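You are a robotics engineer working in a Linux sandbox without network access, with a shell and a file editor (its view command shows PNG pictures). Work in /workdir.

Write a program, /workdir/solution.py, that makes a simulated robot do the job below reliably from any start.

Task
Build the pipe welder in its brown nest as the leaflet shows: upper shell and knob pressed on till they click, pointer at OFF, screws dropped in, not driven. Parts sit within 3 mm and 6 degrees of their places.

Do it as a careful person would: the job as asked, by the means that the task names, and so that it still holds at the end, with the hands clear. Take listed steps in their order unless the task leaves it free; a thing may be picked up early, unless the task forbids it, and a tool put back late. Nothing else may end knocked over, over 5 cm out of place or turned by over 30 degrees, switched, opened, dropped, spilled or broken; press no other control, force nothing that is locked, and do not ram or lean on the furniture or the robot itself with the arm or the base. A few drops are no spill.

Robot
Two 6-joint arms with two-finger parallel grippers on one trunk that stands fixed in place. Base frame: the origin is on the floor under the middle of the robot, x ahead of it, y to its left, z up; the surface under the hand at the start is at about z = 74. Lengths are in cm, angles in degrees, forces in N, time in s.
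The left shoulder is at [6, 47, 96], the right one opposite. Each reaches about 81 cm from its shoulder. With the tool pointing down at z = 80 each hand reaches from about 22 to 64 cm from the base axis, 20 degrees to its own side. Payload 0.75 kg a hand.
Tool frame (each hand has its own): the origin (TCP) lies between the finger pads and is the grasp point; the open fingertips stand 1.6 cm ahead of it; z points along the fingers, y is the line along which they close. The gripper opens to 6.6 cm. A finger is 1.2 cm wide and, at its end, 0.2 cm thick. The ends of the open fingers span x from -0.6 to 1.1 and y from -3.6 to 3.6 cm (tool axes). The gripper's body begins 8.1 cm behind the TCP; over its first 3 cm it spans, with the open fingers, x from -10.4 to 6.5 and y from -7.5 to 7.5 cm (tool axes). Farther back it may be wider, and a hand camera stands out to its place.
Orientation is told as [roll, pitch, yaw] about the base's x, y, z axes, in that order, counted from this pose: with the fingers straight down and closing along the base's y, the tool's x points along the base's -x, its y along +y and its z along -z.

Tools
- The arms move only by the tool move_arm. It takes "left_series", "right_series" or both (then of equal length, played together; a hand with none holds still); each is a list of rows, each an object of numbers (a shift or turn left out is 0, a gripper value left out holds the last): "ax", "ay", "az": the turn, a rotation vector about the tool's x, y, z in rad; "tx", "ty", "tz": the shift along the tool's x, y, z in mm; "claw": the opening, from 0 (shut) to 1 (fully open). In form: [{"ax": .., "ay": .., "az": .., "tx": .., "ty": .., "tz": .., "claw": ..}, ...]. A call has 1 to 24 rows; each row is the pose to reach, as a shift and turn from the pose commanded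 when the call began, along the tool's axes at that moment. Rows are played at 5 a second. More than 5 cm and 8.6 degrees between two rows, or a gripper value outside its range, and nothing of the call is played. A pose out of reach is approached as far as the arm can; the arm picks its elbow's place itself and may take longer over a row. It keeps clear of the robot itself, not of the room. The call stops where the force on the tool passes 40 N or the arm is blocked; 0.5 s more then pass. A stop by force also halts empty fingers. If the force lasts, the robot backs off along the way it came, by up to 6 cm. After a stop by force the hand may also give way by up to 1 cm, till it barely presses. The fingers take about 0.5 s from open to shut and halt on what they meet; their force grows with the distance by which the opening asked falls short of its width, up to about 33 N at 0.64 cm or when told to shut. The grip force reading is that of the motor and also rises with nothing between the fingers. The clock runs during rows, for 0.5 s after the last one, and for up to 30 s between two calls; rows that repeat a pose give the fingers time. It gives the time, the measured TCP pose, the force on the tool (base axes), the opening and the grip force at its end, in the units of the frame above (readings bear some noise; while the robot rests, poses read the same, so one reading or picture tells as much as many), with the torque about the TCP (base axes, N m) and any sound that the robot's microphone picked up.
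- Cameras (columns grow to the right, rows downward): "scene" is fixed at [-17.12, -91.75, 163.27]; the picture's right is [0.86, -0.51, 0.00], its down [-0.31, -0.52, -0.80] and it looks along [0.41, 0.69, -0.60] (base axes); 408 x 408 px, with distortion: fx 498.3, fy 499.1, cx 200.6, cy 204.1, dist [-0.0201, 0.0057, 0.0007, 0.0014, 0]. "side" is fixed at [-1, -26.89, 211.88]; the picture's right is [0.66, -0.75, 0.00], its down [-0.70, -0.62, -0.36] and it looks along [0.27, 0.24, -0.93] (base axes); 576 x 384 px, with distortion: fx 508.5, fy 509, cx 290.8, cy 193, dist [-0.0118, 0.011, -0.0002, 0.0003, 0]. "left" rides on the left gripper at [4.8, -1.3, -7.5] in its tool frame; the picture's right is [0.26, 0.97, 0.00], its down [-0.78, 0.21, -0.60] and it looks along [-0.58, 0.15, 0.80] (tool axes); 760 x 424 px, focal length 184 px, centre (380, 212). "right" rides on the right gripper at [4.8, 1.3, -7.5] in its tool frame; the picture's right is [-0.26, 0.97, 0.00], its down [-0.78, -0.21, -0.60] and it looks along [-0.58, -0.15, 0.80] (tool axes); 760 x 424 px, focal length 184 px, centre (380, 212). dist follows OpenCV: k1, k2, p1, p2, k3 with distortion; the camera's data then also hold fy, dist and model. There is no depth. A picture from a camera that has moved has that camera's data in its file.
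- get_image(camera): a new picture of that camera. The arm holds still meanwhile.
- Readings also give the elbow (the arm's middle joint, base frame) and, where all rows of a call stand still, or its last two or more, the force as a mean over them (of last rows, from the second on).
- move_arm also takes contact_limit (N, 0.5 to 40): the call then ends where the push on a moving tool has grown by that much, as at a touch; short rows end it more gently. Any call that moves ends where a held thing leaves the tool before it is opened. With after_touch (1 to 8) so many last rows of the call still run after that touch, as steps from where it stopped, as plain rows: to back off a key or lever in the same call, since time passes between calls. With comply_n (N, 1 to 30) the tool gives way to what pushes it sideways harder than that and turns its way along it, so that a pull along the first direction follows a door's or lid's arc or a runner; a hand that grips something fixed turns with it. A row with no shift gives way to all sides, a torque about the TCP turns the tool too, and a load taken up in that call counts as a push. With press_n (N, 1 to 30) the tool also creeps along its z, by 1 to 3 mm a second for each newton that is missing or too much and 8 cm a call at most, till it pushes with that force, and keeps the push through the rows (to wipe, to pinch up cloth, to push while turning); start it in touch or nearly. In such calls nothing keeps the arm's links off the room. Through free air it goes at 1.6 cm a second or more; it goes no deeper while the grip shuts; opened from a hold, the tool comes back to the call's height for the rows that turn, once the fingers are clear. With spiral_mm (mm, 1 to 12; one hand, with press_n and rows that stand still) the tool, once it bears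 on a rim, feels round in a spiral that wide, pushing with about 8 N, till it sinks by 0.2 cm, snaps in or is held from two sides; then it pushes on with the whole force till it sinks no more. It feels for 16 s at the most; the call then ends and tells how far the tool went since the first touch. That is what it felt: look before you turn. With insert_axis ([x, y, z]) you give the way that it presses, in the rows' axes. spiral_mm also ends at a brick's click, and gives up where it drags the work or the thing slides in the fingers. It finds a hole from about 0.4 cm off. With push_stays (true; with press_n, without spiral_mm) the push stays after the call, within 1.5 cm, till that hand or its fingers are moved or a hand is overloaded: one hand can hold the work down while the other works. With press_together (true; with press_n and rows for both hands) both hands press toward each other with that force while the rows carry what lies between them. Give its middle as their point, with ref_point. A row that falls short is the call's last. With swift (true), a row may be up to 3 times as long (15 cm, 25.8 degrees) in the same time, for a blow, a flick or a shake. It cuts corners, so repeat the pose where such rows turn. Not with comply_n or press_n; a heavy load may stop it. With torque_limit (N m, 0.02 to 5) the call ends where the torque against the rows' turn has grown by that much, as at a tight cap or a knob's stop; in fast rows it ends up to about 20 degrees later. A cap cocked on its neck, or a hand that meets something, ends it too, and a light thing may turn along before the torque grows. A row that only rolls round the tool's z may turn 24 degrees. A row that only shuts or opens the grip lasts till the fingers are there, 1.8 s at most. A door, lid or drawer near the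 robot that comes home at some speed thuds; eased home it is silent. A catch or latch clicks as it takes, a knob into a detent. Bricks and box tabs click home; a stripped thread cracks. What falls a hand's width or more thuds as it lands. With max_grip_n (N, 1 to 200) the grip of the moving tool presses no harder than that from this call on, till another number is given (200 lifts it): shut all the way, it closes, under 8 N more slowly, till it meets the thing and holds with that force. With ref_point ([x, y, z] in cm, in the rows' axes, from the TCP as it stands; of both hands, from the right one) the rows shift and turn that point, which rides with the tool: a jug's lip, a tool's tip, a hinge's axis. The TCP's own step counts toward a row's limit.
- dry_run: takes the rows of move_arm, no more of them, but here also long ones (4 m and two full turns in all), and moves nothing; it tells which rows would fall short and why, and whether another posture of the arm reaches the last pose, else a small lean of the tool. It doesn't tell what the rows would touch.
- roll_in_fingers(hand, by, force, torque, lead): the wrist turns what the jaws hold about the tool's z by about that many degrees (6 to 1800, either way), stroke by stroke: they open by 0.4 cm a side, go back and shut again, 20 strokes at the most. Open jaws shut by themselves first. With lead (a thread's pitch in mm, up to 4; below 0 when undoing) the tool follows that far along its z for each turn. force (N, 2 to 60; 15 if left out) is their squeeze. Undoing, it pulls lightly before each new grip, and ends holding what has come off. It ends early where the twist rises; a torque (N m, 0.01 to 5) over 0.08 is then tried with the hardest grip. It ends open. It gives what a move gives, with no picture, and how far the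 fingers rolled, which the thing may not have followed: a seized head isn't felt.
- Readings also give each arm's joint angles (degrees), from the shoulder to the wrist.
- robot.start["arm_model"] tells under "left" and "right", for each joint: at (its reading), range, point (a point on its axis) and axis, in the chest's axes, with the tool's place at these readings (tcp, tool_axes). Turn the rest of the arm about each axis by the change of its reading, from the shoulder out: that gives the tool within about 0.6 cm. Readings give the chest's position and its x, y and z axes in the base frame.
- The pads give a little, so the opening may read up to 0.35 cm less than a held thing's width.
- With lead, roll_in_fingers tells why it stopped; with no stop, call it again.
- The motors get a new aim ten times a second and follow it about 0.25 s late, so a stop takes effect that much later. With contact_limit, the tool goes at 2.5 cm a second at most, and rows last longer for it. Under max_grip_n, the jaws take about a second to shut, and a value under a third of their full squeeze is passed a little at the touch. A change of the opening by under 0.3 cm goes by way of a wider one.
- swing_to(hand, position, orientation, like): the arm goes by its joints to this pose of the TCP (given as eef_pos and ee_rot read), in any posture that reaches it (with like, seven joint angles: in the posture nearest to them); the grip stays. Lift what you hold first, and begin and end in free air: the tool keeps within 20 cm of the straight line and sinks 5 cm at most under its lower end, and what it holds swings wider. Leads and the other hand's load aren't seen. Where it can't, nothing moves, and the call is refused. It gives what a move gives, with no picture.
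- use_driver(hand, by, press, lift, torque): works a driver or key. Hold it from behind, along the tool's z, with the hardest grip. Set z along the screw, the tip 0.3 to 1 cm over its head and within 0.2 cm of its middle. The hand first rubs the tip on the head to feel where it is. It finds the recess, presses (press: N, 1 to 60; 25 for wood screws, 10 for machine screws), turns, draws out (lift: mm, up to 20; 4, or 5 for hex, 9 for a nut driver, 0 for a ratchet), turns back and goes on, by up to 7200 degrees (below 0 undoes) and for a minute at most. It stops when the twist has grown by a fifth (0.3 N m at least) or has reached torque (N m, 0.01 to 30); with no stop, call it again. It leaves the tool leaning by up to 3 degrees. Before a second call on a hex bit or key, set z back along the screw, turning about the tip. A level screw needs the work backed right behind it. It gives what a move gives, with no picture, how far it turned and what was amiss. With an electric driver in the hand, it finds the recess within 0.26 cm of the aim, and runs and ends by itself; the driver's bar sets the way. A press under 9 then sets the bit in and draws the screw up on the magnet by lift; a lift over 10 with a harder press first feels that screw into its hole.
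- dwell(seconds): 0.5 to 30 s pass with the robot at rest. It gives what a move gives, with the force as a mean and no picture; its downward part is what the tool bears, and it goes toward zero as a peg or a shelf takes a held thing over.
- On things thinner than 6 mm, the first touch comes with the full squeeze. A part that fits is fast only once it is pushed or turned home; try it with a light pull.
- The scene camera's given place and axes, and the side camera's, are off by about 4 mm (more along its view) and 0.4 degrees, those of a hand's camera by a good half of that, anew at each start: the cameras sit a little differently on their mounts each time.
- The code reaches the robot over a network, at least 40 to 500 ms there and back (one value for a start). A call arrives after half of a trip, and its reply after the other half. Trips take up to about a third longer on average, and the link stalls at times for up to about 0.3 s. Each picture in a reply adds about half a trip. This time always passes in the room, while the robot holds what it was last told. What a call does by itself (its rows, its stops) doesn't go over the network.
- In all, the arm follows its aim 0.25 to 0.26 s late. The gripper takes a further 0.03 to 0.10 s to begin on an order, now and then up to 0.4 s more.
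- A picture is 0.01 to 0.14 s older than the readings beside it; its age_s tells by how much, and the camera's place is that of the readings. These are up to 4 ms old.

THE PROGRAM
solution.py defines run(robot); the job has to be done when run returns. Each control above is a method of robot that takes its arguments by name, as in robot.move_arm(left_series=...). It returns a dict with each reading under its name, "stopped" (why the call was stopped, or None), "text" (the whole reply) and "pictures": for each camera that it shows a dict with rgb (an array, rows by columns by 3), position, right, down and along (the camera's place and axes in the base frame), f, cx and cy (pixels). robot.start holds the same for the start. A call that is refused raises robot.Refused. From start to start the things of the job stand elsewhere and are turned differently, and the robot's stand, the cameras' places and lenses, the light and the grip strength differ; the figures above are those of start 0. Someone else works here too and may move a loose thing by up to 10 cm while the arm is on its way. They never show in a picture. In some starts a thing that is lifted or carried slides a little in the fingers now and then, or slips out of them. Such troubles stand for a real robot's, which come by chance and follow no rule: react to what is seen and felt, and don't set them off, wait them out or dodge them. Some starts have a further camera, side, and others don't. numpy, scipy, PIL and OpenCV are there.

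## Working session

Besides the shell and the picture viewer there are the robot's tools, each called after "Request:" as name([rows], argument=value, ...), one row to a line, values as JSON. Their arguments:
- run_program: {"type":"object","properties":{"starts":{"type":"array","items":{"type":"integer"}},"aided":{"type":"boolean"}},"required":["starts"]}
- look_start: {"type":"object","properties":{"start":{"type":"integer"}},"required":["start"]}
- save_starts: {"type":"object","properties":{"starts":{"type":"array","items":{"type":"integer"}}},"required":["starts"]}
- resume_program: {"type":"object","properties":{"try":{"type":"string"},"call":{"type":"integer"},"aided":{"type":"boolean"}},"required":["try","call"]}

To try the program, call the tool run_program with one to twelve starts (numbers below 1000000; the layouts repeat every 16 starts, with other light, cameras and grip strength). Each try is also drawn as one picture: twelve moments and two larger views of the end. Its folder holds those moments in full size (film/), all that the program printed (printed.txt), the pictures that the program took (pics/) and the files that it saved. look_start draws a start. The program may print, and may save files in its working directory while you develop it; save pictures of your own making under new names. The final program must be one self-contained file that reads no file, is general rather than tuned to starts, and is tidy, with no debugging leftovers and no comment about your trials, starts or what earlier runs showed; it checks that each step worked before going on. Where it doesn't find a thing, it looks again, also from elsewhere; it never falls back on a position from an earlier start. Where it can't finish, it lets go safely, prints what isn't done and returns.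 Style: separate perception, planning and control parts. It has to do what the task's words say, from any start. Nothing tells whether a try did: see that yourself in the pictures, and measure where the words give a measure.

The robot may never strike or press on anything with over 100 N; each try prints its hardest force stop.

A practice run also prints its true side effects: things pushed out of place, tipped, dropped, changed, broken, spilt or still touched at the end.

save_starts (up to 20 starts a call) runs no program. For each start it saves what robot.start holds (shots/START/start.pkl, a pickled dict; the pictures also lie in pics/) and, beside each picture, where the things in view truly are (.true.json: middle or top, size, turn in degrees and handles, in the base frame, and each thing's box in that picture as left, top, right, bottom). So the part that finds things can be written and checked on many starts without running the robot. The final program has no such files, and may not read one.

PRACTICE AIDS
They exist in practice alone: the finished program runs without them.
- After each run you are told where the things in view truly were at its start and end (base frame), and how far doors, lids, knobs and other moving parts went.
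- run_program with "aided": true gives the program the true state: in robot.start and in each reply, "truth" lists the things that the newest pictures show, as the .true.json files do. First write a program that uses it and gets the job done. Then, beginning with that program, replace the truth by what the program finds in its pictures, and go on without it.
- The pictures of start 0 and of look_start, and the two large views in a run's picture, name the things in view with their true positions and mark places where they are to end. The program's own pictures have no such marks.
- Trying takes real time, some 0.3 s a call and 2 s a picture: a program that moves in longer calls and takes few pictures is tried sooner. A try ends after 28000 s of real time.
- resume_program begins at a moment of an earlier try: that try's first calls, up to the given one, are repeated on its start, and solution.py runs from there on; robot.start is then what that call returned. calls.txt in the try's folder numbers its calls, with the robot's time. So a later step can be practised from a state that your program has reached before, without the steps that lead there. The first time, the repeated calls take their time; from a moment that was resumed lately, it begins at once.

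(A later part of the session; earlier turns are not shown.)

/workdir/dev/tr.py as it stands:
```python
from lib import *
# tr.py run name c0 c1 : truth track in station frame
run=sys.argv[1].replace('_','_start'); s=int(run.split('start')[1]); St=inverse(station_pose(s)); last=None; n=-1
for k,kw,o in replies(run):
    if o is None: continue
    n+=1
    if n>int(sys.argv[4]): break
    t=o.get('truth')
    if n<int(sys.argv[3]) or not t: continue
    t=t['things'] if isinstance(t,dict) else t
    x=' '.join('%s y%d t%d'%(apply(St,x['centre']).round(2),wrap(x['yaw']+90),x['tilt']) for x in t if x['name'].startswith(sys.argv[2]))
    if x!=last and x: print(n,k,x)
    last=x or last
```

```bash
cd /workdir && cat dev/lg.py; for s in 46:"screw 3" 47:"screw 2" 48:"screw 2"; do echo "=== $s"; python dev/lg.py 031_${s%%:*} "${s#*:}" 60 | cut -c1-200; done
```

```text
import sys,re
# lg.py run_start part [maxlines] [skip]
run,part=sys.argv[1:3]; mx=int(sys.argv[3]) if len(sys.argv)>3 else 60; skip=int(sys.argv[4]) if len(sys.argv)>4 else 0; on=False; n=0
for l in open('/workdir/runs/%s/log.txt'%run.replace('_','_start')):
    w=l.split()
    if len(w)>3 and w[2]=='ATTEMPT' and ' '.join(w[3:]).startswith(part): on=True
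    if on and not (len(w)>2 and w[2]=='look' and float(w[4])>.45):
        n+=1
        if skip<n<=mx+skip: print(l.rstrip()[:210])
    if on and len(w)>2 and w[2]=='STEP': break
=== 46:screw 3
471 c318 ATTEMPT screw 3 0
471 c318 PLAN screw 3 right 0.55 16 0 True 9.55
481 c321 measure screw 3 0.53 38 [0.1 -0.1 -0.0|0.0 0.0 0.0] #61
488 c326 near screw 3 1.60 [0.22 0.30 0.48] -0.90
488 c326 MISHAP the fingers don't get round the screw 3
488 c326 ATTEMPT screw 3 1
499 c332 standing screw 3 sc 1.1 q 0.43 sup 0.59 [0.1 -0.1 0.1|-0.0 0.1 0.0] True #62
499 c332 PLAN screw 3 right 0.55 16 0 True 19.56
503 c334 measure screw 3 0.45 38 [0.0 -0.1 -0.0|0.0 -0.0 0.0] #63
510 c339 near screw 3 1.60 [0.33 0.33 0.51] 0.00
510 c339 MISHAP the fingers don't get round the screw 3
510 c339 ATTEMPT screw 3 2
520 c345 standing screw 3 sc 1.0 q 0.42 sup 0.52 [0.1 0.0 0.0|0.0 0.0 0.0] True #64
520 c345 PLAN screw 3 left 0.55 32 0 True 28.26
531 c348 measure screw 3 0.49 42 [-0.0 -0.1 0.0|0.0 0.0 0.0] #65
540 c355 near screw 3 1.60 [0.18 -0.09 0.31] 0.00
541 c356 grip screw 3 0.44 12.10 0.00
546 c362 out [-0.03 0.20 1.11] [5.20 -6.50 -4.20] 0.44 13.30
550 c365 rod 0.44 [-0.13 -0.05] 1.41 3.29 #66
552 c367 measure upper shell 0.33 98 [-0.3 -0.3 0.1|0.0 -0.0 -0.2] #67
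560 c374 TRY screw 3 no [-0.51 -0.80] (1.2 -0.3 -0.9 F5)
560 c374 stood (0.7 -0.7 -0.8 F5) 4.27
563 c377 rod 0.44 [0.00 0.07] 1.46 2.46 #68
565 c379 measure upper shell 0.29 99 [0.1 -0.0 0.0|-0.0 -0.0 -0.1] #69
576 c390 TRY screw 3 no [0.69 0.37] (0.4 1.4 -1.0 F6)
576 c390 stood (-0.4 0.6 -0.9 F6) 2.37
579 c393 rod 0.44 [0.00 -0.04] 1.33 4.23 #70
581 c395 measure upper shell 0.35 78 [0.0 0.0 0.0|0.0 0.0 0.0] #71
589 c403 TRY screw 3 no [0.20 -0.61] (1.1 0.5 -0.6 F6)
590 c404 stood (0.6 0.2 -0.8 F7) 5.77
593 c407 rod 0.44 [-0.02 -0.02] 1.43 6.92 #72
595 c409 measure upper shell 0.32 82 [0.0 0.0 -0.0|0.0 0.0 0.1] #73
605 c418 TRY screw 3 no [-2.27 1.11] (-0.7 -1.6 -1.1 F5)
606 c419 STOPPED stopped in row 3 (left hand): the held thing left the tool; the commanded pose is now the measured one
606 c419 MISHAP stopped in row 3 (left hand): the held thing left the tool; the commanded pose is now the measured one
606 c419 ATTEMPT screw 3 3
616 c425 standing screw 3 sc 0.1 q -0.73 sup 0.23 [-1.0 0.9 0.6|23.5 23.2 -0.1] False #74
626 c429 standing screw 3 sc 0.1 q -0.94 sup 0.13 [2.8 -0.9 0.7|-23.3 -23.9 0.1] False #75
638 c439 found rocker switch sc 3.1 q 0.69 sup 0.62 [11.24 -10.76 0.75] yaw 149 lean 0 #76
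680 c472 found heater unit sc 49.3 q 0.50 sup 0.68 [-31.17 8.84 2.17] yaw -69 lean 7 #77
680 c472 found lamp keeper sc 2.9 q 0.69 sup 0.72 [12.76 -16.19 0.59] yaw 97 lean 0 #78
680 c472 found shaft bush sc 1.6 q 0.80 sup 0.82 [26.66 0.54 1.19] yaw -0 lean 0 #79
680 c472 found terminal block sc 2.4 q 0.43 sup 0.64 [18.32 16.96 0.97] yaw 73 lean 0 #80
680 c472 found blue capacitor sc 2.4 q 0.86 sup 0.75 [13.92 13.55 0.98] yaw 147 lean 0 #81
680 c472 found rocker switch sc 2.9 q 0.69 sup 0.60 [11.21 -10.74 0.76] yaw 148 lean 0 #82
680 c472 found mains inlet sc 1.5 q 0.73 sup 0.53 [18.04 -16.63 0.75] yaw 12 lean 0 #83
737 c506 found heater unit sc 46.4 q 0.50 sup 0.64 [-31.20 8.88 2.15] yaw -69 lean 5 #84
737 c506 found lamp keeper sc 3.2 q 0.72 sup 0.76 [12.78 -16.23 0.60] yaw 97 lean 0 #85
737 c506 found shaft bush sc 1.5 q 0.80 sup 0.82 [26.67 0.54 1.19] yaw 0 lean 0 #86
737 c506 found terminal block sc 2.5 q 0.44 sup 0.65 [18.33 16.95 0.97] yaw 74 lean 0 #87
737 c506 found blue capacitor sc 2.5 q 0.86 sup 0.77 [13.92 13.55 0.98] yaw 147 lean 0 #88
737 c506 found rocker switch sc 3.1 q 0.71 sup 0.63 [11.20 -10.73 0.75] yaw 149 lean 0 #89
737 c506 found mains inlet sc 1.6 q 0.73 sup 0.53 [18.07 -16.65 0.75] yaw 9 lean 0 #90
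737 c506 TRUTH screw 3 [1.32 -4.01 -4.05] yaw -5 tilt 86
737 c506 STEP screw 3 False cpu 95.38
=== 47:screw 2
642 c394 ATTEMPT screw 2 0
642 c394 PLAN screw 2 left 0.55 24 0 True 13.46
645 c396 measure screw 2 0.44 39 [0.1 -0.1 0.0|0.0 0.0 0.0] #73
653 c403 near screw 2 1.60 [0.23 -0.10 0.36] -0.20
655 c404 grip screw 2 0.47 15.20 0.40
660 c409 out [-0.13 0.00 0.93] [6.50 -5.20 -4.30] 0.23 4.00
664 c412 rod 0.23 [0.05 0.01] 1.41 1.19 #74
666 c414 measure upper shell 0.43 222 [-0.7 -0.5 0.2|-0.0 -0.0 0.2] #75
676 c424 STOPPED stopped in row 1 (left hand): the held thing left the tool; the commanded pose is now the measured one
676 c424 MISHAP stopped in row 1 (left hand): the held thing left the tool; the commanded pose is now the measured one
676 c424 ATTEMPT screw 2 1
685 c430 standing screw 2 sc 0.2 q -0.38 sup 0.23 [-1.9 0.9 0.7|23.7 23.4 -0.1] False #76
695 c434 standing screw 2 sc 0.0 q -0.84 sup 0.07 [1.7 -1.7 0.3|-7.9 -7.6 -0.0] False #77
706 c444 found rocker switch sc 2.3 q 0.71 sup 0.47 [4.75 -13.40 0.74] yaw 148 lean 0 #78
718 c452 look left 0.42 330 [0.0 -0.0 0.1|-0.0 0.0 0.0]
750 c477 found heater unit sc 31.5 q 0.65 sup 0.45 [-27.23 10.64 1.97] yaw 164 lean 8 #79
750 c477 found lamp keeper sc 2.8 q 0.77 sup 0.67 [35.26 22.26 0.60] yaw 113 lean 0 #80
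750 c477 found shaft bush sc 1.5 q 0.82 sup 0.74 [25.62 14.64 1.19] yaw 1 lean 0 #81
750 c477 found terminal block sc 2.1 q 0.40 sup 0.58 [28.12 24.73 1.00] yaw 97 lean 0 #82
750 c477 found blue capacitor sc 2.4 q 0.85 sup 0.71 [-2.10 -14.56 0.98] yaw 72 lean 0 #83
750 c477 found rocker switch sc 2.2 q 0.62 sup 0.50 [4.77 -13.40 0.74] yaw 150 lean 0 #84
750 c477 found mains inlet sc 1.4 q 0.75 sup 0.36 [17.58 -16.69 0.75] yaw -64 lean 0 #85
778 c486 look left 0.39 303 [0.0 0.0 0.0|0.0 0.0 0.0]
810 c511 found heater unit sc 29.4 q 0.64 sup 0.45 [-27.23 10.65 1.98] yaw 164 lean 8 #86
810 c511 found lamp keeper sc 2.8 q 0.78 sup 0.67 [35.26 22.26 0.60] yaw 114 lean 0 #87
810 c511 found shaft bush sc 1.4 q 0.81 sup 0.73 [25.64 14.63 1.19] yaw 0 lean 0 #88
810 c511 found terminal block sc 2.1 q 0.40 sup 0.57 [28.13 24.73 1.00] yaw 97 lean 0 #89
810 c511 found blue capacitor sc 2.4 q 0.85 sup 0.75 [-2.08 -14.54 0.98] yaw 72 lean 0 #90
810 c511 found rocker switch sc 2.2 q 0.62 sup 0.48 [4.79 -13.40 0.74] yaw 150 lean 0 #91
810 c511 found mains inlet sc 1.5 q 0.76 sup 0.36 [17.60 -16.67 0.75] yaw -65 lean 0 #92
810 c511 TRUTH screw 2 [0.44 13.37 -2.55] yaw 0 tilt 0
810 c511 STEP screw 2 False cpu 97.04
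=== 48:screw 2
581 c336 ATTEMPT screw 2 0
581 c336 PLAN screw 2 left 0.55 24 0 True 13.38
586 c338 measure screw 2 0.35 41 [-0.0 -0.1 0.0|-0.0 0.0 0.0] #67
595 c346 near screw 2 1.60 [-0.11 0.01 0.01] 0.70
597 c347 grip screw 2 0.44 13.10 0.50
601 c351 out [-0.10 -0.10 1.19] [1.00 -0.70 -4.50] 0.44 13.30
605 c354 rod 0.44 [0.07 0.07] 1.36 2.53 #68
607 c356 measure upper shell 0.37 221 [-0.1 -0.2 0.1|-0.0 -0.0 -0.2] #69
612 c359 TRY screw 2 no [-1.03 -0.45] (0.5 -1.0 4.5 F5)
612 c359 stood (0.4 -1.0 4.5 F5) 2.99
615 c362 rod 0.44 [-0.11 -0.16] 1.42 3.22 #70
617 c364 measure upper shell 0.44 194 [-0.0 0.6 -0.1|-0.0 -0.0 0.6] #71
624 c369 TRY screw 2 no [1.45 -1.25] (2.2 2.2 4.4 F7)
624 c369 stood (1.3 1.5 4.5 F7) 4.05
627 c372 rod 0.44 [-0.05 0.01] 1.39 4.71 #72
629 c374 measure upper shell 0.34 221 [-0.4 0.0 0.1|0.0 -0.0 0.0] #73
637 c379 TRY screw 2 no [-0.37 0.32] (0.6 -0.1 3.3 F5)
638 c380 stood (-0.3 -0.4 2.3 F6) 2.16
641 c383 rod 0.44 [0.36 0.05] 0.02 2.31 #74
643 c385 measure upper shell 0.36 216 [0.3 -0.6 -0.0|0.0 0.0 -0.4] #75
649 c390 TRY screw 2 no [0.05 -0.30] (0.7 0.3 2.2 F5)
649 c390 stood (1.3 1.4 0.5 F5) 1.26
652 c393 rod 0.44 [0.28 0.08] 0.11 1.23 #76
654 c394 STOPPED stopped in row 5 (left hand): the held thing left the tool; the commanded pose is now the measured one
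654 c394 MISHAP stopped in row 5 (left hand): the held thing left the tool; the commanded pose is now the measured one
654 c394 ATTEMPT screw 2 1
672 c404 standing screw 2 sc 0.1 q -0.89 sup 0.16 [0.1 -0.1 0.1|0.1 0.1 0.0] False #77
682 c408 standing screw 2 sc 0.0 q -0.84 sup 0.09 [1.7 -1.7 0.4|-7.7 -7.4 -0.0] False #78
696 c418 found screw 2 sc 0.2 q 0.36 sup 0.55 [-0.34 2.90 1.26] yaw -97 lean 90 #79
706 c422 close screw 2 sc 0.2 q 0.39 sup 0.55 [-0.2 0.2 0.0|-0.0 0.0 0.2] lean 90 #80
706 c422 MISHAP no hand can take the screw 2 as it lies
706 c422 ATTEMPT screw 2 2
728 c431 standing screw 2 sc 0.1 q -0.86 sup 0.14 [0.1 -0.1 0.1|0.0 0.1 0.0] False #81
739 c435 standing screw 2 sc 0.1 q -0.91 sup 0.11 [2.3 -2.3 0.5|-15.4 -15.9 0.1] False #82
751 c445 found screw 2 sc 0.2 q 0.43 sup 0.40 [-0.36 2.87 1.26] yaw -96 lean 90 #83
762 c449 close screw 2 sc 0.2 q 0.31 sup 0.57 [0.3 -0.1 -0.1|0.0 -0.0 -0.1] lean 90 #84
762 c449 MISHAP no hand can take the screw 2 as it lies
762 c449 ATTEMPT screw 2 3
775 c454 close screw 2 sc 0.2 q 0.30 sup 0.55 [-0.2 -0.1 0.0|0.0 0.0 -0.4] lean 90 #85
775 c454 MISHAP no hand can take the screw 2 as it lies
775 c454 ATTEMPT screw 2 4
788 c459 close screw 2 sc 0.2 q 0.22 sup 0.56 [0.1 -0.0 -0.0|-0.0 -0.0 0.1] lean 90 #86
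788 c459 MISHAP no hand can take the screw 2 as it lies
788 c459 TRUTH screw 2 [0.45 4.75 -0.05] yaw -2 tilt 4
788 c459 STEP screw 2 False cpu 74.66
```

```bash
cd /workdir && for s in 47:"screw 3" 53:"screw 2" 55:"screw 3" 53:"screw 1" 49:"screw 5"; do echo "=== $s"; python dev/lg.py 031_${s%%:*} "${s#*:}" 48 | grep -v "measure upper\|found " | cut -c1-150; done
```

```text
=== 47:screw 3
827 c512 ATTEMPT screw 3 0
827 c512 PLAN screw 3 left 0.55 32 0 True 18.39
832 c514 measure screw 3 0.35 41 [0.0 -0.0 0.0|-0.0 0.0 0.0] #93
839 c519 near screw 3 1.60 [0.24 -0.14 0.33] 0.60
841 c520 grip screw 3 0.42 11.90 0.00
847 c527 out [-0.16 0.18 1.35] [9.30 -8.80 -3.90] 0.45 12.80
850 c530 rod 0.45 [-0.05 0.01] 1.39 1.37 #94
864 c542 TRY screw 3 no [0.03 0.73] (0.4 0.7 -1.0 F6)
864 c542 stood (-0.8 -0.2 -0.8 F6) 1.84
867 c545 rod 0.42 [0.15 -0.01] 1.38 4.50 #96
879 c555 STOPPED stopped in row 1 (left hand): the held thing left the tool; the commanded pose is now the measured one
879 c555 MISHAP stopped in row 1 (left hand): the held thing left the tool; the commanded pose is now the measured one
879 c555 ATTEMPT screw 3 1
879 c556 STOPPED stopped in row 2 (left hand): the held thing left the tool; the commanded pose is now the measured one
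879 c556 MISHAP stopped in row 2 (left hand): the held thing left the tool; the commanded pose is now the measured one
879 c556 ATTEMPT screw 3 2
889 c562 standing screw 3 sc 0.5 q 0.32 sup 0.32 [-1.1 0.9 9.9|23.9 22.8 -0.2] True #98
889 c562 MISHAP no hand can take the screw 3 as it lies
889 c562 ATTEMPT screw 3 3
900 c567 standing screw 3 sc 0.5 q 0.28 sup 0.35 [-1.2 1.0 9.9|23.6 22.5 -0.2] True #99
900 c567 MISHAP no hand can take the screw 3 as it lies
900 c567 ATTEMPT screw 3 4
910 c572 standing screw 3 sc 0.6 q 0.24 sup 0.43 [-2.1 1.0 10.0|23.1 23.4 0.1] True #100
910 c572 MISHAP no hand can take the screw 3 as it lies
910 c572 TRUTH screw 3 [0.64 0.55 1.34] yaw 4 tilt 46
910 c572 STEP screw 3 False cpu 102.72
=== 53:screw 2
581 c347 ATTEMPT screw 2 0
581 c347 PLAN screw 2 left 0.55 32 0 True 18.25
591 c350 measure screw 2 0.38 43 [0.0 0.0 -0.0|-0.0 0.0 -0.0] #66
600 c357 near screw 2 1.60 [0.11 -0.07 0.33] 1.90
601 c358 grip screw 2 0.29 4.20 1.40
601 c358 MISHAP the fingers missed the screw 2
601 c358 ATTEMPT screw 2 1
612 c364 standing screw 2 sc 0.5 q 0.33 sup 0.38 [-2.0 -0.9 -0.2|-0.8 10.0 0.0] True #67
612 c364 PLAN screw 2 left 0.55 46 0 True 32.29
618 c366 measure screw 2 0.31 43 [0.0 0.0 -0.4|-0.6 -0.1 0.1] #68
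627 c373 near screw 2 1.60 [0.12 -0.01 0.10] 3.30
628 c374 grip screw 2 0.43 32.70 -0.10
634 c380 out [0.01 0.02 1.71] [9.60 -10.30 -3.90] 0.43 13.50
640 c383 rod 0.43 [0.07 0.17] 1.46 8.11 #69
655 c395 TRY screw 2 no [-0.43 -1.62] (0.4 -0.4 -0.7 F6)
660 c400 stood (2.3 0.3 -1.1 F6) 2.41
663 c403 rod 0.43 [0.05 0.18] 1.44 8.27 #71
681 c418 TRY screw 2 IN [-0.43 -1.33] (1.2 -0.8 -6.0 F2)
681 c419 hole [-0.05 -0.20] 1.47 0.43 (1.3 -0.8 -6.0 F2) #73
685 c422 down (0.0 -0.1 -13.0 F3)
687 c424 open 1.75 1.73 0.10 -0.70
689 c427 standing screw 2 sc 0.7 q -0.28 sup 0.59 [-0.1 0.1 -0.2|-0.1 -0.2 0.0] False #74
689 c427 ATTEMPT screw 2 2
702 c432 standing screw 2 sc 0.6 q -0.19 sup 0.48 [-0.1 -0.2 -0.2|0.2 -0.1 -0.0] False #75
712 c436 standing screw 2 sc 0.1 q -0.32 sup 0.12 [3.6 -0.0 0.6|-0.0 -33.5 -0.0] False #76
838 c514 TRUTH screw 2 [0.27 13.29 -2.57] yaw 0 tilt 0
838 c514 STEP screw 2 False cpu 95.89
=== 55:screw 3
464 c271 ATTEMPT screw 3 0
464 c271 PLAN screw 3 left 0.55 32 0 True 18.42
468 c273 measure screw 3 0.48 41 [-0.0 -0.1 0.0|0.0 0.0 -0.0] #50
478 c280 near screw 3 1.60 [0.03 0.04 -0.05] -1.30
479 c281 grip screw 3 0.50 11.40 0.60
487 c289 MISHAP the screw 3 doesn't come out
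487 c289 ATTEMPT screw 3 1
498 c295 standing screw 3 sc 0.6 q 0.34 sup 0.43 [-0.8 1.2 4.2|-0.5 -0.2 0.1] True #51
498 c295 PLAN screw 3 left 0.55 32 0 True 28.66
503 c297 measure screw 3 0.42 50 [0.0 0.1 -0.0|-0.0 -0.0 -0.0] #52
515 c306 near screw 3 1.60 [0.08 -0.15 0.14] -1.80
516 c307 grip screw 3 0.50 10.40 0.00
522 c312 STOPPED stopped in row 1 (left hand): the held thing left the tool; the commanded pose is now the measured one
522 c312 MISHAP stopped in row 1 (left hand): the held thing left the tool; the commanded pose is now the measured one
522 c312 ATTEMPT screw 3 2
534 c319 standing screw 3 sc 0.9 q 0.32 sup 0.47 [0.0 -0.1 0.1|0.0 0.1 0.0] True #53
534 c319 PLAN screw 3 left 0.55 46 0 True 37.18
538 c321 measure screw 3 0.55 49 [-0.0 -0.1 0.0|0.0 -0.0 0.0] #54
546 c327 near screw 3 1.60 [-0.04 -0.00 0.15] -0.80
548 c328 grip screw 3 0.45 8.90 0.20
553 c333 out [0.03 -0.10 1.31] [10.80 -7.20 -4.60] 0.45 10.90
559 c336 rod 0.45 [-0.02 0.13] 1.39 6.00 #55
572 c347 TRY screw 3 no [0.73 0.47] (0.4 1.3 -0.7 F6)
576 c350 stood (-0.0 1.6 -1.2 F5) 3.18
579 c353 rod 0.45 [0.02 0.07] 1.15 4.84 #57
598 c369 TRY screw 3 IN [-0.50 0.53] (-0.4 -0.2 -5.3 F4)
598 c370 hole [-0.03 -0.53] 1.34 0.45 (-0.5 -0.2 -5.3 F4) #59
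601 c373 rod 0.45 [0.00 -0.04] 1.26 4.07 #60
614 c385 TRY screw 3 no [2.17 0.35] (-0.0 2.6 -1.7 F6)
616 c386 stood (-0.4 1.5 -1.4 F5) 5.76
619 c389 rod 0.45 [0.02 0.01] 1.25 4.95 #62
637 c404 TRY screw 3 IN [-0.56 -1.36] (2.0 -0.5 -5.1 F2)
637 c405 hole [-0.33 -0.45] 1.32 0.45 (2.0 -0.4 -5.1 F2) #64
640 c408 rod 0.45 [-0.02 0.00] 1.18 4.14 #65
653 c419 TRY screw 3 IN [0.71 -1.20] (1.4 0.4 -5.2 F4)
653 c420 hole [-0.33 -0.40] 1.27 0.45 (1.4 0.4 -5.2 F4) #67
657 c423 rod 0.45 [-0.10 -0.05] 1.31 3.78 #68
671 c435 TRY screw 3 IN [-0.85 1.57] (-0.9 -1.0 -5.3 F2)
671 c436 hole [0.03 -0.55] 1.32 0.45 (-0.9 -1.0 -5.3 F2) #70
675 c439 rod 0.45 [-0.02 0.01] 1.35 3.12 #71
687 c450 TRY screw 3 no [2.35 -0.90] (1.1 2.9 -2.1 F6)
=== 53:screw 1
438 c241 ATTEMPT screw 1 0
438 c241 PLAN screw 1 left 0.55 32 0 True 17.83
448 c244 measure screw 1 0.48 43 [0.0 0.0 0.0|0.0 0.0 -0.0] #51
457 c251 near screw 1 1.60 [0.28 -0.14 0.30] -1.80
458 c252 grip screw 1 0.43 11.00 -0.10
463 c257 out [-0.11 0.15 1.21] [5.00 -3.50 -4.80] 0.43 11.80
467 c260 rod 0.43 [0.02 -0.01] 1.43 0.80 #52
482 c273 TRY screw 1 IN [-1.69 -0.44] (0.1 -1.5 -5.7 F1)
482 c274 hole [-0.10 -0.09] 0.92 0.43 (0.0 -1.5 -5.7 F1) #54
486 c277 down (1.7 0.8 -14.0 F2)
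488 c279 open 0.91 0.86 0.10 0.00
493 c284 standing screw 1 sc 0.3 q -0.18 sup 0.24 [-0.1 -0.1 -0.1|0.1 -0.1 0.0] False #55
493 c284 ATTEMPT screw 1 1
506 c289 standing screw 1 sc 0.4 q 0.00 sup 0.37 [-1.7 1.6 0.1|8.3 7.5 -0.1] True #56
506 c289 PLAN screw 1 right 0.55 0 0 True 50.45
514 c292 measure screw 1 0.54 29 [-0.1 -0.0 0.0|0.1 -0.5 -0.1] #57
523 c298 near screw 1 1.60 [0.21 0.01 -0.08] -1.60
524 c299 grip screw 1 0.47 11.50 0.00
526 c301 out [0.09 0.15 1.67] [-2.30 -0.50 -2.30] 0.43 11.70
532 c304 rod 0.43 [0.19 0.01] 0.69 4.06 #58
538 c309 TRY screw 1 no [-0.22 0.53] (-2.1 1.4 1.1 F9)
538 c309 stood (-0.8 0.2 0.0 F9) 4.00
542 c312 rod 0.43 [0.04 0.20] 0.69 3.31 #60
554 c322 TRY screw 1 no [-0.26 -0.48] (0.6 -0.3 -0.4 F5)
554 c322 stood (0.5 -0.2 -0.5 F5) 3.47
557 c325 rod 0.43 [0.00 0.07] 0.52 4.23 #62
573 c339 TRY screw 1 IN [-0.06 0.13] (-0.5 -0.1 -5.3 F3)
573 c340 hole [-0.04 0.11] 0.80 0.43 (-0.5 -0.1 -5.3 F3) #64
576 c342 down (0.4 -0.7 -13.8 F2)
578 c344 open 1.75 1.76 0.00 -0.10
581 c347 standing screw 1 sc 0.8 q 0.16 sup 0.48 [0.1 -0.1 0.0|0.1 0.1 0.0] True #65
581 c347 TRUTH screw 1 [-0.02 -0.11 -0.04] yaw 0 tilt 0
581 c347 STEP screw 1 True cpu 57.02
=== 49:screw 5
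699 c485 ATTEMPT screw 5 0
699 c485 PLAN screw 5 right 0.55 16 0 True 9.00
702 c487 measure screw 5 0.44 38 [0.1 -0.1 0.0|0.0 0.0 -0.0] #83
713 c497 near screw 5 1.60 [0.11 0.14 0.24] 0.30
715 c498 grip screw 5 0.48 17.60 0.30
719 c502 out [0.04 -0.04 1.33] [7.10 5.10 -5.30] 0.48 18.70
723 c505 rod 0.48 [-0.03 -0.07] 1.37 2.07 #84
733 c514 TRY screw 5 no [1.83 1.58] (-2.2 2.6 -0.4 F6)
733 c514 stood (-1.7 1.9 -0.6 F6) 2.85
736 c517 rod 0.48 [0.00 0.02] 1.45 3.37 #86
748 c528 TRY screw 5 IN [-0.11 0.51] (-0.3 -0.1 -5.8 F3)
748 c529 hole [0.03 -0.15] 1.44 0.48 (-0.3 -0.1 -5.8 F3) #88
750 c531 down (-0.9 0.7 -12.6 F2)
752 c533 open 1.75 1.77 0.00 -1.40
755 c536 standing screw 5 sc 0.7 q 0.22 sup 0.51 [-1.6 -1.6 0.4|-8.0 8.1 -0.0] True #89
755 c536 ATTEMPT screw 5 1
762 c540 standing screw 5 sc 0.7 q 0.17 sup 0.51 [-1.6 -1.6 0.3|-7.9 7.9 -0.0] True #90
762 c540 PLAN screw 5 right 0.55 0 0 True 43.57
766 c542 measure screw 5 0.50 31 [-0.0 0.0 0.0|-0.1 -0.1 0.0] #91
773 c548 near screw 5 1.60 [-0.10 0.05 -0.02] 0.30
775 c549 grip screw 5 0.44 17.40 -0.60
778 c553 out [0.13 -0.04 1.33] [0.00 -0.40 -4.10] 0.44 16.60
782 c556 rod 0.44 [0.04 0.17] 0.62 4.10 #92
792 c565 TRY screw 5 no [1.15 0.64] (-0.8 1.1 -0.9 F6)
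792 c565 stood (-0.6 1.1 -0.8 F6) 4.17
795 c568 rod 0.44 [0.07 0.09] 0.50 5.99 #94
804 c577 TRY screw 5 no [-0.50 -0.12] (0.0 -0.3 -1.1 F8)
806 c578 stood (0.2 -0.6 -1.1 F10) 4.63
809 c581 rod 0.44 [0.05 0.01] 0.66 5.00 #96
818 c589 TRY screw 5 no [-0.14 0.30] (-0.5 0.2 -1.3 F7)
819 c590 stood (-0.3 -0.2 -1.0 F8) 1.50
822 c593 rod 0.44 [0.08 0.19] 0.60 5.31 #98
834 c604 TRY screw 5 IN [-0.48 -0.95] (0.9 -0.2 -5.9 F2)
834 c605 hole [0.00 0.01] 0.54 0.44 (0.9 -0.2 -5.9 F2) #100
838 c608 down (-0.3 0.4 -12.6 F4)
840 c610 open 1.75 1.73 0.10 -1.00
842 c613 standing screw 5 sc 0.8 q 0.16 sup 0.47 [0.2 0.2 0.2|-0.3 0.2 0.0] True #101
842 c613 TRUTH screw 5 [-0.17 0.15 -0.06] yaw -1 tilt 1
842 c613 STEP screw 5 True cpu 64.56
```

```bash
cd /workdir && grep -h " near screw\| PLAN screw\| out \[\| grip screw" runs/031_start*/log.txt | awk '{ $1="";$2=""; printf "%s", $0; if ($3=="out" || 0) print ""; }' | sed 's/  PLAN/\nPLAN/g' | grep . | sed 's/screw//g; s/True//; s/0.55//; s/1.60//' | cut -c1-170; cat /tmp/tr.py
```

```text
PLAN  1 right  32 0  18.38  near  1  [-0.02 0.04 0.18] -1.30  grip  1 0.45 17.20 2.70
PLAN  1 right  32 0  29.05  near  1  [0.28 0.12 0.74] -1.10  grip  1 0.31 28.70 -0.60
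PLAN  1 right  16 0  28.04  near  1  [0.08 0.11 0.31] 0.60  grip  1 0.38 12.00 -1.10  out [-0.09 -0.21 1.20] [1.20 2.30 -4.00] 0.34 10.40
PLAN  2 right  24 0  13.78  near  2  [0.10 0.03 0.34] -1.50  grip  2 0.43 15.70 0.20  out [0.23 -0.24 1.19] [-0.70 0.30 -3.60] 0.43 14.90
PLAN  3 right  16 0  11.57  near  3  [0.17 0.12 0.39] -1.10  grip  3 0.49 17.60 -0.30  out [-0.12 -0.13 0.99] [1.60 1.50 -3.30] 0.47 17.60
PLAN  4 right  16 0  8.87  near  4  [0.26 0.18 0.46] -0.10  grip  4 0.40 12.40 -0.10  out [-0.33 -0.42 0.91] [2.60 3.50 -4.10] 0.40 12.20
PLAN  5 right  16 0  8.84  near  5  [-0.00 -0.07 0.27] 0.00  grip  5 0.49 18.20 0.10  out [0.17 0.18 1.48] [8.90 6.30 -3.60] 0.47 18.10
PLAN  1 left  16 0  8.94  near  1  [0.23 -0.16 0.03] -0.60  grip  1 0.50 12.30 0.40  out [-0.17 0.15 1.34] [4.10 -3.60 -4.40] 0.50 12.70
PLAN  2 left  16 0  9.00  near  2  [0.17 -0.09 0.16] -1.20  grip  2 0.46 11.70 -0.50  out [-0.14 0.06 1.07] [6.90 -5.00 -3.60] 0.45 11.30
PLAN  3 left  16 0  8.93  near  3  [0.25 -0.21 0.54] 0.90  grip  3 0.38 6.80 0.70  out [-0.18 0.35 0.75] [7.70 -7.80 -3.70] 0.38 7.60
PLAN  4 left  16 0  10.76  near  4  [0.19 -0.06 0.49] -1.10  grip  4 0.45 10.50 0.10  out [-0.00 0.02 1.11] [10.90 -9.90 -2.20] 0.46 10.50
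PLAN  5 left  24 0  13.87  near  5  [0.14 -0.15 0.43] -2.00  grip  5 0.43 28.50 0.20  out [-0.03 -0.01 1.25] [8.20 -7.70 -2.50] 0.46 9.70
PLAN  1 left  24 0  13.34  near  1  [0.05 -0.03 0.36] 1.00  grip  1 0.44 14.60 -0.40  out [-0.03 0.09 0.98] [2.00 -2.10 -3.50] 0.44 14.70
PLAN  2 left  24 0  13.26  near  2  [-0.03 0.08 0.34] 2.10  grip  2 0.44 14.50 0.70  out [0.07 -0.20 0.96] [7.40 -8.50 -3.40] 0.44 14.10
PLAN  3 right  16 0  9.55  near  3  [0.22 0.30 0.48] -0.90
PLAN  3 right  16 0  19.56  near  3  [0.33 0.33 0.51] 0.00
PLAN  3 left  32 0  28.26  near  3  [0.18 -0.09 0.31] 0.00  grip  3 0.44 12.10 0.00  out [-0.03 0.20 1.11] [5.20 -6.50 -4.20] 0.44 13.30
PLAN  4 right  16 0  8.95  near  4  [0.32 0.39 0.44] -1.20
PLAN  4 right  16 0  19.01  near  4  [0.03 0.00 0.19] -0.20  grip  4 0.44 32.80 -0.20  out [-0.03 0.07 1.32] [0.30 -0.20 -3.10] 0.48 14.60
PLAN  5 right  16 0  8.97  near  5  [-0.14 -0.06 -0.01] -1.20  grip  5 0.44 14.60 0.90  out [0.18 0.20 1.56] [3.20 2.90 -3.60] 0.44 14.60
PLAN  1 left  24 0  13.33  near  1  [0.12 0.11 0.26] -1.30  grip  1 0.50 14.50 0.60  out [-0.29 -0.14 1.09] [5.40 -4.40 -3.80] 0.50 13.80
PLAN  2 left  24 0  13.46  near  2  [0.23 -0.10 0.36] -0.20  grip  2 0.47 15.20 0.40  out [-0.13 0.00 0.93] [6.50 -5.20 -4.30] 0.23 4.00
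PLAN  3 left  32 0  18.39  near  3  [0.24 -0.14 0.33] 0.60  grip  3 0.42 11.90 0.00  out [-0.16 0.18 1.35] [9.30 -8.80 -3.90] 0.45 12.80
PLAN  4 right  32 0  18.40  near  4  [0.12 0.08 0.34] 0.90  grip  4 0.47 14.90 0.60  out [0.04 0.02 0.99] [6.40 5.60 -3.10] 0.50 15.50
PLAN  1 left  24 0  13.35  near  1  [-0.02 -0.04 0.05] -0.50  grip  1 0.48 16.50 -0.40  out [0.01 0.08 1.33] [9.20 -7.00 -4.20] 0.48 16.30
PLAN  2 left  24 0  13.38  near  2  [-0.11 0.01 0.01] 0.70  grip  2 0.44 13.10 0.50  out [-0.10 -0.10 1.19] [1.00 -0.70 -4.50] 0.44 13.30
PLAN  3 left  32 0  18.40  near  3  [0.15 -0.01 0.29] 1.90  grip  3 0.44 13.50 0.60  out [0.09 0.08 1.28] [7.90 -6.80 -2.80] 0.44 13.10
PLAN  4 right  32 0  18.44  near  4  [0.03 0.22 0.31] -0.20  grip  4 0.42 13.70 1.20  out [-0.33 -0.23 1.04] [6.90 5.60 -5.00] 0.44 14.10
PLAN  1 left  24 0  13.29  near  1  [0.11 -0.07 -0.06] -0.50  grip  1 0.41 32.00 0.10  out [-0.01 0.05 1.59] [5.30 -4.80 -3.90] 0.44 16.40
PLAN  2 left  24 0  13.23  near  2  [0.26 -0.25 0.40] 0.10
PLAN  2 left  24 0  23.28  near  2  [0.01 0.01 0.02] -0.90  grip  2 0.44 14.20 -0.20  out [0.00 -0.08 1.36] [4.20 -5.10 -2.10] 0.44 15.30
PLAN  3 right  16 0  10.18  near  3  [0.23 0.17 0.50] -2.10  grip  3 0.37 10.80 0.30  out [-0.21 -0.43 1.00] [0.00 0.50 -3.70] 0.37 11.20
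PLAN  4 right  16 0  8.95  near  4  [-0.12 -0.16 0.07] 0.40  grip  4 0.44 14.20 -0.30  out [0.30 0.28 1.39] [9.00 7.50 -2.40] 0.44 16.60
PLAN  5 right  16 0  9.00  near  5  [0.11 0.14 0.24] 0.30  grip  5 0.48 17.60 0.30  out [0.04 -0.04 1.33] [7.10 5.10 -5.30] 0.48 18.70
PLAN  5 right  0 0  43.57  near  5  [-0.10 0.05 -0.02] 0.30  grip  5 0.44 17.40 -0.60  out [0.13 -0.04 1.33] [0.00 -0.40 -4.10] 0.44 16.60
PLAN  1 left  24 0  13.33  near  1  [0.09 -0.06 0.42] 3.30  grip  1 0.44 11.00 -0.30  out [-0.18 0.22 0.85] [6.20 -5.30 -4.20] 0.44 11.10
PLAN  2 left  24 0  13.24  near  2  [0.09 -0.08 0.34] 1.20  grip  2 0.44 11.70 0.00  out [0.28 0.38 1.24] [4.40 -4.50 -4.70] 0.44 12.10
PLAN  3 right  16 0  10.85  near  3  [0.17 0.20 0.28] -1.20  grip  3 0.34 32.70 0.20
PLAN  3 left  40 0  26.91  near  3  [0.09 -0.14 0.27] 0.30  grip  3 0.48 11.90 0.90  out [-0.06 0.08 1.14] [8.50 -8.40 -4.00] 0.44 11.10
PLAN  4 right  16 0  8.95  near  4  [0.21 0.19 0.35] -2.30  grip  4 0.44 10.20 0.00  out [-0.20 -0.24 0.90] [4.40 2.30 -4.00] 0.44 10.20
PLAN  4 right  16 0  24.92
PLAN  4 right  16 0  31.22  near  4  [0.00 -0.04 0.00] -0.80  grip  4 0.48 14.40 1.80  out [-0.02 -0.08 1.55] [1.00 0.70 -3.30] 0.48 14.20
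PLAN  5 right  16 0  8.97  near  5  [0.34 0.25 0.49] 0.40
PLAN  5 right  16 0  19.09  near  5  [0.41 0.28 0.59] -1.20
PLAN  5 right  16 0  29.08  near  5  [0.15 0.07 0.26] -1.10  grip  5 0.44 33.10 -0.40  out [-0.20 -0.12 1.13] [4.70 3.70 -3.70] 0.48 14.40
PLAN  1 left  32 0  18.65  near  1  [0.20 -0.24 0.39] -1.50
PLAN  1 left  32 0  28.94  near  1  [-0.06 -0.02 -0.01] -0.40  grip  1 0.45 14.60 0.40
PLAN  1 left  46 0  36.71  near  1  [0.03 -0.11 0.12] -1.80  grip  1 0.45 33.10 -0.80  out [-0.04 0.04 1.24] [6.70 -7.60 -4.20] 0.48 17.70
PLAN  2 left  40 0  22.83  near  2  [0.02 -0.12 0.10] -0.90  grip  2 0.48 16.70 -0.10  out [0.50 0.36 1.26] [4.30 -4.20 -5.10] 0.45 15.90
PLAN  3 right  32 0  18.57  near  3  [-0.12 -0.19 -0.02] -0.10  grip  3 0.42 14.40 -0.70  out [0.24 0.21 1.46] [9.30 7.90 -3.00] 0.45 14.50
PLAN  4 right  24 0  14.01  near  4  [0.01 -0.02 0.04] 0.30  grip  4 0.38 33.00 1.70  out [0.17 0.18 1.43] [9.60 6.90 -4.10] 0.45 14.50
PLAN  5 right  16 0  11.89  near  5  [0.26 0.14 0.48] 0.80  grip  5 0.45 13.80 -0.60  out [-0.16 -0.31 0.81] [6.40 3.50 -2.90] 0.45 14.50
PLAN  1 left  32 0  17.83  near  1  [0.28 -0.14 0.30] -1.80  grip  1 0.43 11.00 -0.10  out [-0.11 0.15 1.21] [5.00 -3.50 -4.80] 0.43 11.80
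PLAN  1 right  0 0  50.45  near  1  [0.21 0.01 -0.08] -1.60  grip  1 0.47 11.50 0.00  out [0.09 0.15 1.67] [-2.30 -0.50 -2.30] 0.43 11.70
PLAN  2 left  32 0  18.25  near  2  [0.11 -0.07 0.33] 1.90  grip  2 0.29 4.20 1.40
PLAN  2 left  46 0  32.29  near  2  [0.12 -0.01 0.10] 3.30  grip  2 0.43 32.70 -0.10  out [0.01 0.02 1.71] [9.60 -10.30 -3.90] 0.43 13.50
PLAN  3 right  24 0  17.21  near  3  [0.18 0.18 0.60] -0.80  grip  3 0.50 12.50 -0.30  out [-0.22 -0.25 0.71] [1.80 1.20 -5.10] 0.43 10.90
PLAN  4 right  24 0  13.93  near  4  [0.00 0.03 0.03] -0.70  grip  4 0.40 33.30 -0.30  out [0.06 -0.01 1.40] [1.10 1.20 -3.30] 0.43 11.60
PLAN  5 right  16 0  9.00  near  5  [0.06 0.00 0.31] -2.10  grip  5 0.50 12.80 -0.20  out [-0.27 -0.15 0.90] [2.00 1.00 -4.50] 0.50 14.40
PLAN  1 left  24 0  13.32  near  1  [0.02 -0.12 0.07] -0.90  grip  1 0.43 14.10 0.60  out [-0.12 0.15 1.21] [4.70 -3.50 -3.60] 0.43 14.20
PLAN  2 left  24 0  13.24  near  2  [0.32 -0.29 0.37] -0.90
PLAN  2 left  24 0  23.25  near  2  [0.04 -0.19 0.37] -1.30  grip  2 0.43 10.80 0.00  out [-0.37 0.31 0.95] [5.20 -6.00 -3.80] 0.45 13.20
PLAN  3 right  16 0  10.37  near  3  [0.24 0.10 0.51] 1.00  grip  3 0.43 13.70 -0.20  out [-0.33 -0.37 0.81] [1.30 0.60 -3.70] 0.43 14.70
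PLAN  4 right  16 0  8.95  near  4  [0.37 0.29 0.48] -0.10
PLAN  4 right  16 0  18.96  near  4  [0.23 0.15 0.32] -1.80  grip  4 0.35 7.30 1.20  out [-0.31 -0.19 0.89] [1.80 1.00 -3.90] 0.35 7.40
PLAN  5 right  16 0  8.99  near  5  [0.11 0.21 0.28] -1.30  grip  5 0.38 8.50 0.70  out [-0.17 -0.29 0.89] [3.10 2.70 -3.60] 0.36 8.10
PLAN  1 left  24 0  13.35  near  1  [-0.07 -0.02 0.22] -1.90  grip  1 0.45 25.20 1.20  out [-0.07 0.16 0.99] [3.00 -2.60 -4.20] 0.50 11.40
PLAN  2 left  24 0  13.44  near  2  [0.15 -0.08 0.33] 1.70  grip  2 0.42 8.60 0.60  out [0.04 -0.02 1.22] [11.50 -7.60 -3.70] 0.45 8.70
PLAN  3 left  32 0  18.42  near  3  [0.03 0.04 -0.05] -1.30  grip  3 0.50 11.40 0.60
PLAN  3 left  32 0  28.66  near  3  [0.08 -0.15 0.14] -1.80  grip  3 0.50 10.40 0.00
PLAN  3 left  46 0  37.18  near  3  [-0.04 -0.00 0.15] -0.80  grip  3 0.45 8.90 0.20  out [0.03 -0.10 1.31] [10.80 -7.20 -4.60] 0.45 10.90
import sys; sys.path.insert(0,'/workdir/dev')
from lib import *
run,a,b=sys.argv[1].replace('_','_start'),int(sys.argv[2]),int(sys.argv[3]); n=-1
for k,kw,o in replies(run):
    if o is None: continue
    n+=1
    if a<=n<=b:
        h=[x[:-7] for x in kw if x.endswith('_series')]; h=h[0] if h else kw.get('camera') or kw.get('hand')
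        t=o.get('truth'); t=t['things'] if isinstance(t,dict) else t or []
        if h+'_eef_pos' not in o: print(n,k); continue
        T=tool_of(o,h); tip=apply(T,TIP); S=sorted([x for x in t if x['name']=='shell screw'],key=lambda x:length(x['centre']-tip))[:1]
        print(n,k[:4],'%.1f'%o['clock'],tip.round(2),'gap',o[h+'_finger_gap'],'grip',o[h+'_grip_force'],'F',o[h+'_contact_force'],[(x['centre'],x['tilt']) for x in S],(o.get('stopped') or '')[:30])
    if n>b: break
```

```bash
cd /workdir && python /tmp/tr.py 031_46 320 327 | cut -c1-130; python /tmp/tr.py 031_46 333 340| cut -c1-130; python /tmp/tr.py 031_47 395 410| cut -c1-170;  python /tmp/tr.py 031_53 349 358| cut -c1-170
```

```text
320 move 481.8 [52.36 -2.68 78.85] gap 2.48 grip 0.1 F [1.5, 1.3, 1.2] [([52.7, -3.0, 75.7], 0)] 
321 get_image
322 move 483.7 [52.63 -2.54 77.93] gap 1.59 grip 0.1 F [-0.4, 0.6, 1.9] [([52.7, -3.0, 75.7], 0)] 
323 move 485.4 [52.71 -3.06 77.3 ] gap 1.59 grip 0.1 F [0.2, 0.7, 1.8] [([52.7, -3.0, 75.7], 0)] 
324 move 487.2 [52.56 -3.05 77.26] gap 1.59 grip 0.0 F [-2.6, -1.0, 1.5] [([52.7, -3.0, 75.7], 0)] 
325 move 487.9 [52.58 -3.07 77.07] gap 1.59 grip 0.1 F [-8.6, -8.6, 1.6] [([52.7, -3.0, 75.7], 0)] 
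326 move 488.7 [52.38 -3.21 76.51] gap 1.59 grip 0.4 F [9.7, 9.3, -0.9] [([52.7, -3.0, 75.7], 0)] 
327 move 489.6 [52.32 -3.19 76.51] gap 2.07 grip 0.1 F [10.4, 9.5, -0.5] [([52.7, -3.0, 75.7], 0)] 
333 move 503.6 [52.56 -2.93 78.86] gap 2.48 grip 0.1 F [1.8, 1.1, 2.3] [([52.7, -3.0, 75.7], 0)] 
334 get_image
335 move 505.4 [52.74 -2.56 77.89] gap 1.59 grip 0.0 F [2.4, 1.0, 1.7] [([52.7, -3.0, 75.7], 0)] 
336 move 507.2 [52.63 -3.   77.22] gap 1.59 grip 0.1 F [2.1, 1.1, 2.1] [([52.7, -3.0, 75.7], 0)] 
337 move 508.9 [52.55 -2.98 77.49] gap 1.59 grip 0.0 F [2.3, 1.0, 2.6] [([52.7, -3.0, 75.7], 0)] 
338 move 509.7 [52.42 -3.09 76.95] gap 1.59 grip 0.0 F [-7.8, -6.4, 1.8] [([52.7, -3.0, 75.7], 0)] 
339 move 510.4 [52.27 -3.23 76.48] gap 1.59 grip 0.3 F [9.6, 8.6, 0.0] [([52.7, -3.0, 75.7], 0)] 
340 move 511.4 [52.21 -3.18 76.51] gap 2.07 grip 0.0 F [9.6, 9.1, -1.1] [([52.7, -3.0, 75.7], 0)] 
395 move 645.1 [57.81  5.87 78.11] gap 2.48 grip 0.1 F [2.2, -0.9, 1.3] [([57.7, 5.5, 75.7], 0)] 
396 get_image
397 move 647.0 [57.97  5.58 77.05] gap 1.57 grip 0.0 F [-5.3, 3.6, 1.6] [([57.7, 5.5, 75.7], 0)] 
398 move 648.8 [58.    5.81 76.99] gap 1.57 grip 0.1 F [1.7, -1.3, 1.9] [([57.7, 5.5, 75.7], 0)] 
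399 move 650.6 [57.77  6.   76.51] gap 1.57 grip 0.0 F [-4.8, 4.5, 1.4] [([57.7, 5.5, 75.7], 0)] 
400 move 651.4 [57.83  5.88 76.61] gap 1.57 grip 0.0 F [-6.1, 3.0, 2.1] [([57.7, 5.5, 75.7], 0)] 
401 move 652.2 [57.99  5.66 76.69] gap 1.57 grip 0.0 F [-0.1, 0.2, 2.2] [([57.7, 5.5, 75.7], 0)] 
402 move 653.1 [57.78  5.76 76.35] gap 1.57 grip 0.1 F [-1.7, 1.4, 1.6] [([57.7, 5.5, 75.7], 0)] 
403 move 653.9 [57.61  5.93 75.9 ] gap 1.57 grip 0.2 F [7.9, -5.7, -0.2] [([57.7, 5.5, 75.7], 0)] 
404 move 655.2 [57.65  5.9  75.92] gap 0.47 grip 15.2 F [7.3, -5.8, 0.4] [([57.7, 5.5, 75.8], 2)] 
405 move 656.9 [57.48  6.07 76.14] gap 0.25 grip 5.4 F [11.9, -8.2, -4.5] [([57.7, 5.4, 76.1], 4)] 
406 move 657.7 [57.59  6.03 76.17] gap 0.25 grip 4.2 F [9.5, -6.9, -3.5] [([57.8, 5.4, 76.1], 6)] 
407 move 658.5 [57.55  6.05 76.19] gap 0.25 grip 5.5 F [2.7, -1.4, -5.0] [([57.7, 5.4, 76.1], 6)] 
408 move 659.3 [57.72  5.84 76.81] gap 0.23 grip 4.5 F [6.8, -4.9, -3.2] [([57.8, 5.3, 76.8], 10)] 
409 move 660.0 [57.71  5.83 77.18] gap 0.23 grip 4.0 F [6.5, -5.2, -4.3] [([57.8, 5.3, 77.1], 11)] 
410 move 661.9 [57.68  5.96 78.88] gap 0.23 grip 3.7 F [1.3, -1.9, -4.4] [([57.8, 5.4, 78.8], 11)] 
349 move 591.2 [57.96  0.55 78.71] gap 2.48 grip 0.0 F [-0.5, 0.9, 2.0] [([57.7, 0.5, 75.7], 0)] 
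350 get_image
351 move 593.4 [58.03  0.35 77.46] gap 1.58 grip 0.1 F [-9.3, 8.1, 1.3] [([57.7, 0.5, 75.7], 0)] 
352 move 595.2 [58.13  0.7  77.6 ] gap 1.58 grip 0.1 F [-8.0, 6.9, 2.1] [([57.7, 0.5, 75.7], 0)] 
353 move 597.1 [58.15  0.55 77.64] gap 1.58 grip 0.0 F [-6.0, 5.2, 2.5] [([57.7, 0.5, 75.7], 0)] 
354 move 598.0 [58.12  0.55 77.39] gap 1.58 grip 0.0 F [-7.9, 6.7, 2.0] [([57.7, 0.5, 75.7], 0)] 
355 move 598.9 [58.12  0.53 77.28] gap 1.58 grip 0.1 F [-2.6, 2.9, 2.7] [([57.7, 0.5, 75.7], 0)] 
356 move 599.7 [57.93  0.63 76.81] gap 1.58 grip 0.0 F [-9.9, 7.6, 1.3] [([57.7, 0.5, 75.7], 0)] 
357 move 600.6 [57.92  0.67 76.58] gap 1.58 grip 0.1 F [8.2, -7.2, 1.9] [([57.7, 0.5, 75.7], 0)] 
358 move 601.6 [57.86  0.77 76.58] gap 0.29 grip 4.2 F [6.5, -5.8, 1.4] [([57.9, 0.3, 75.8], 1)] 
```

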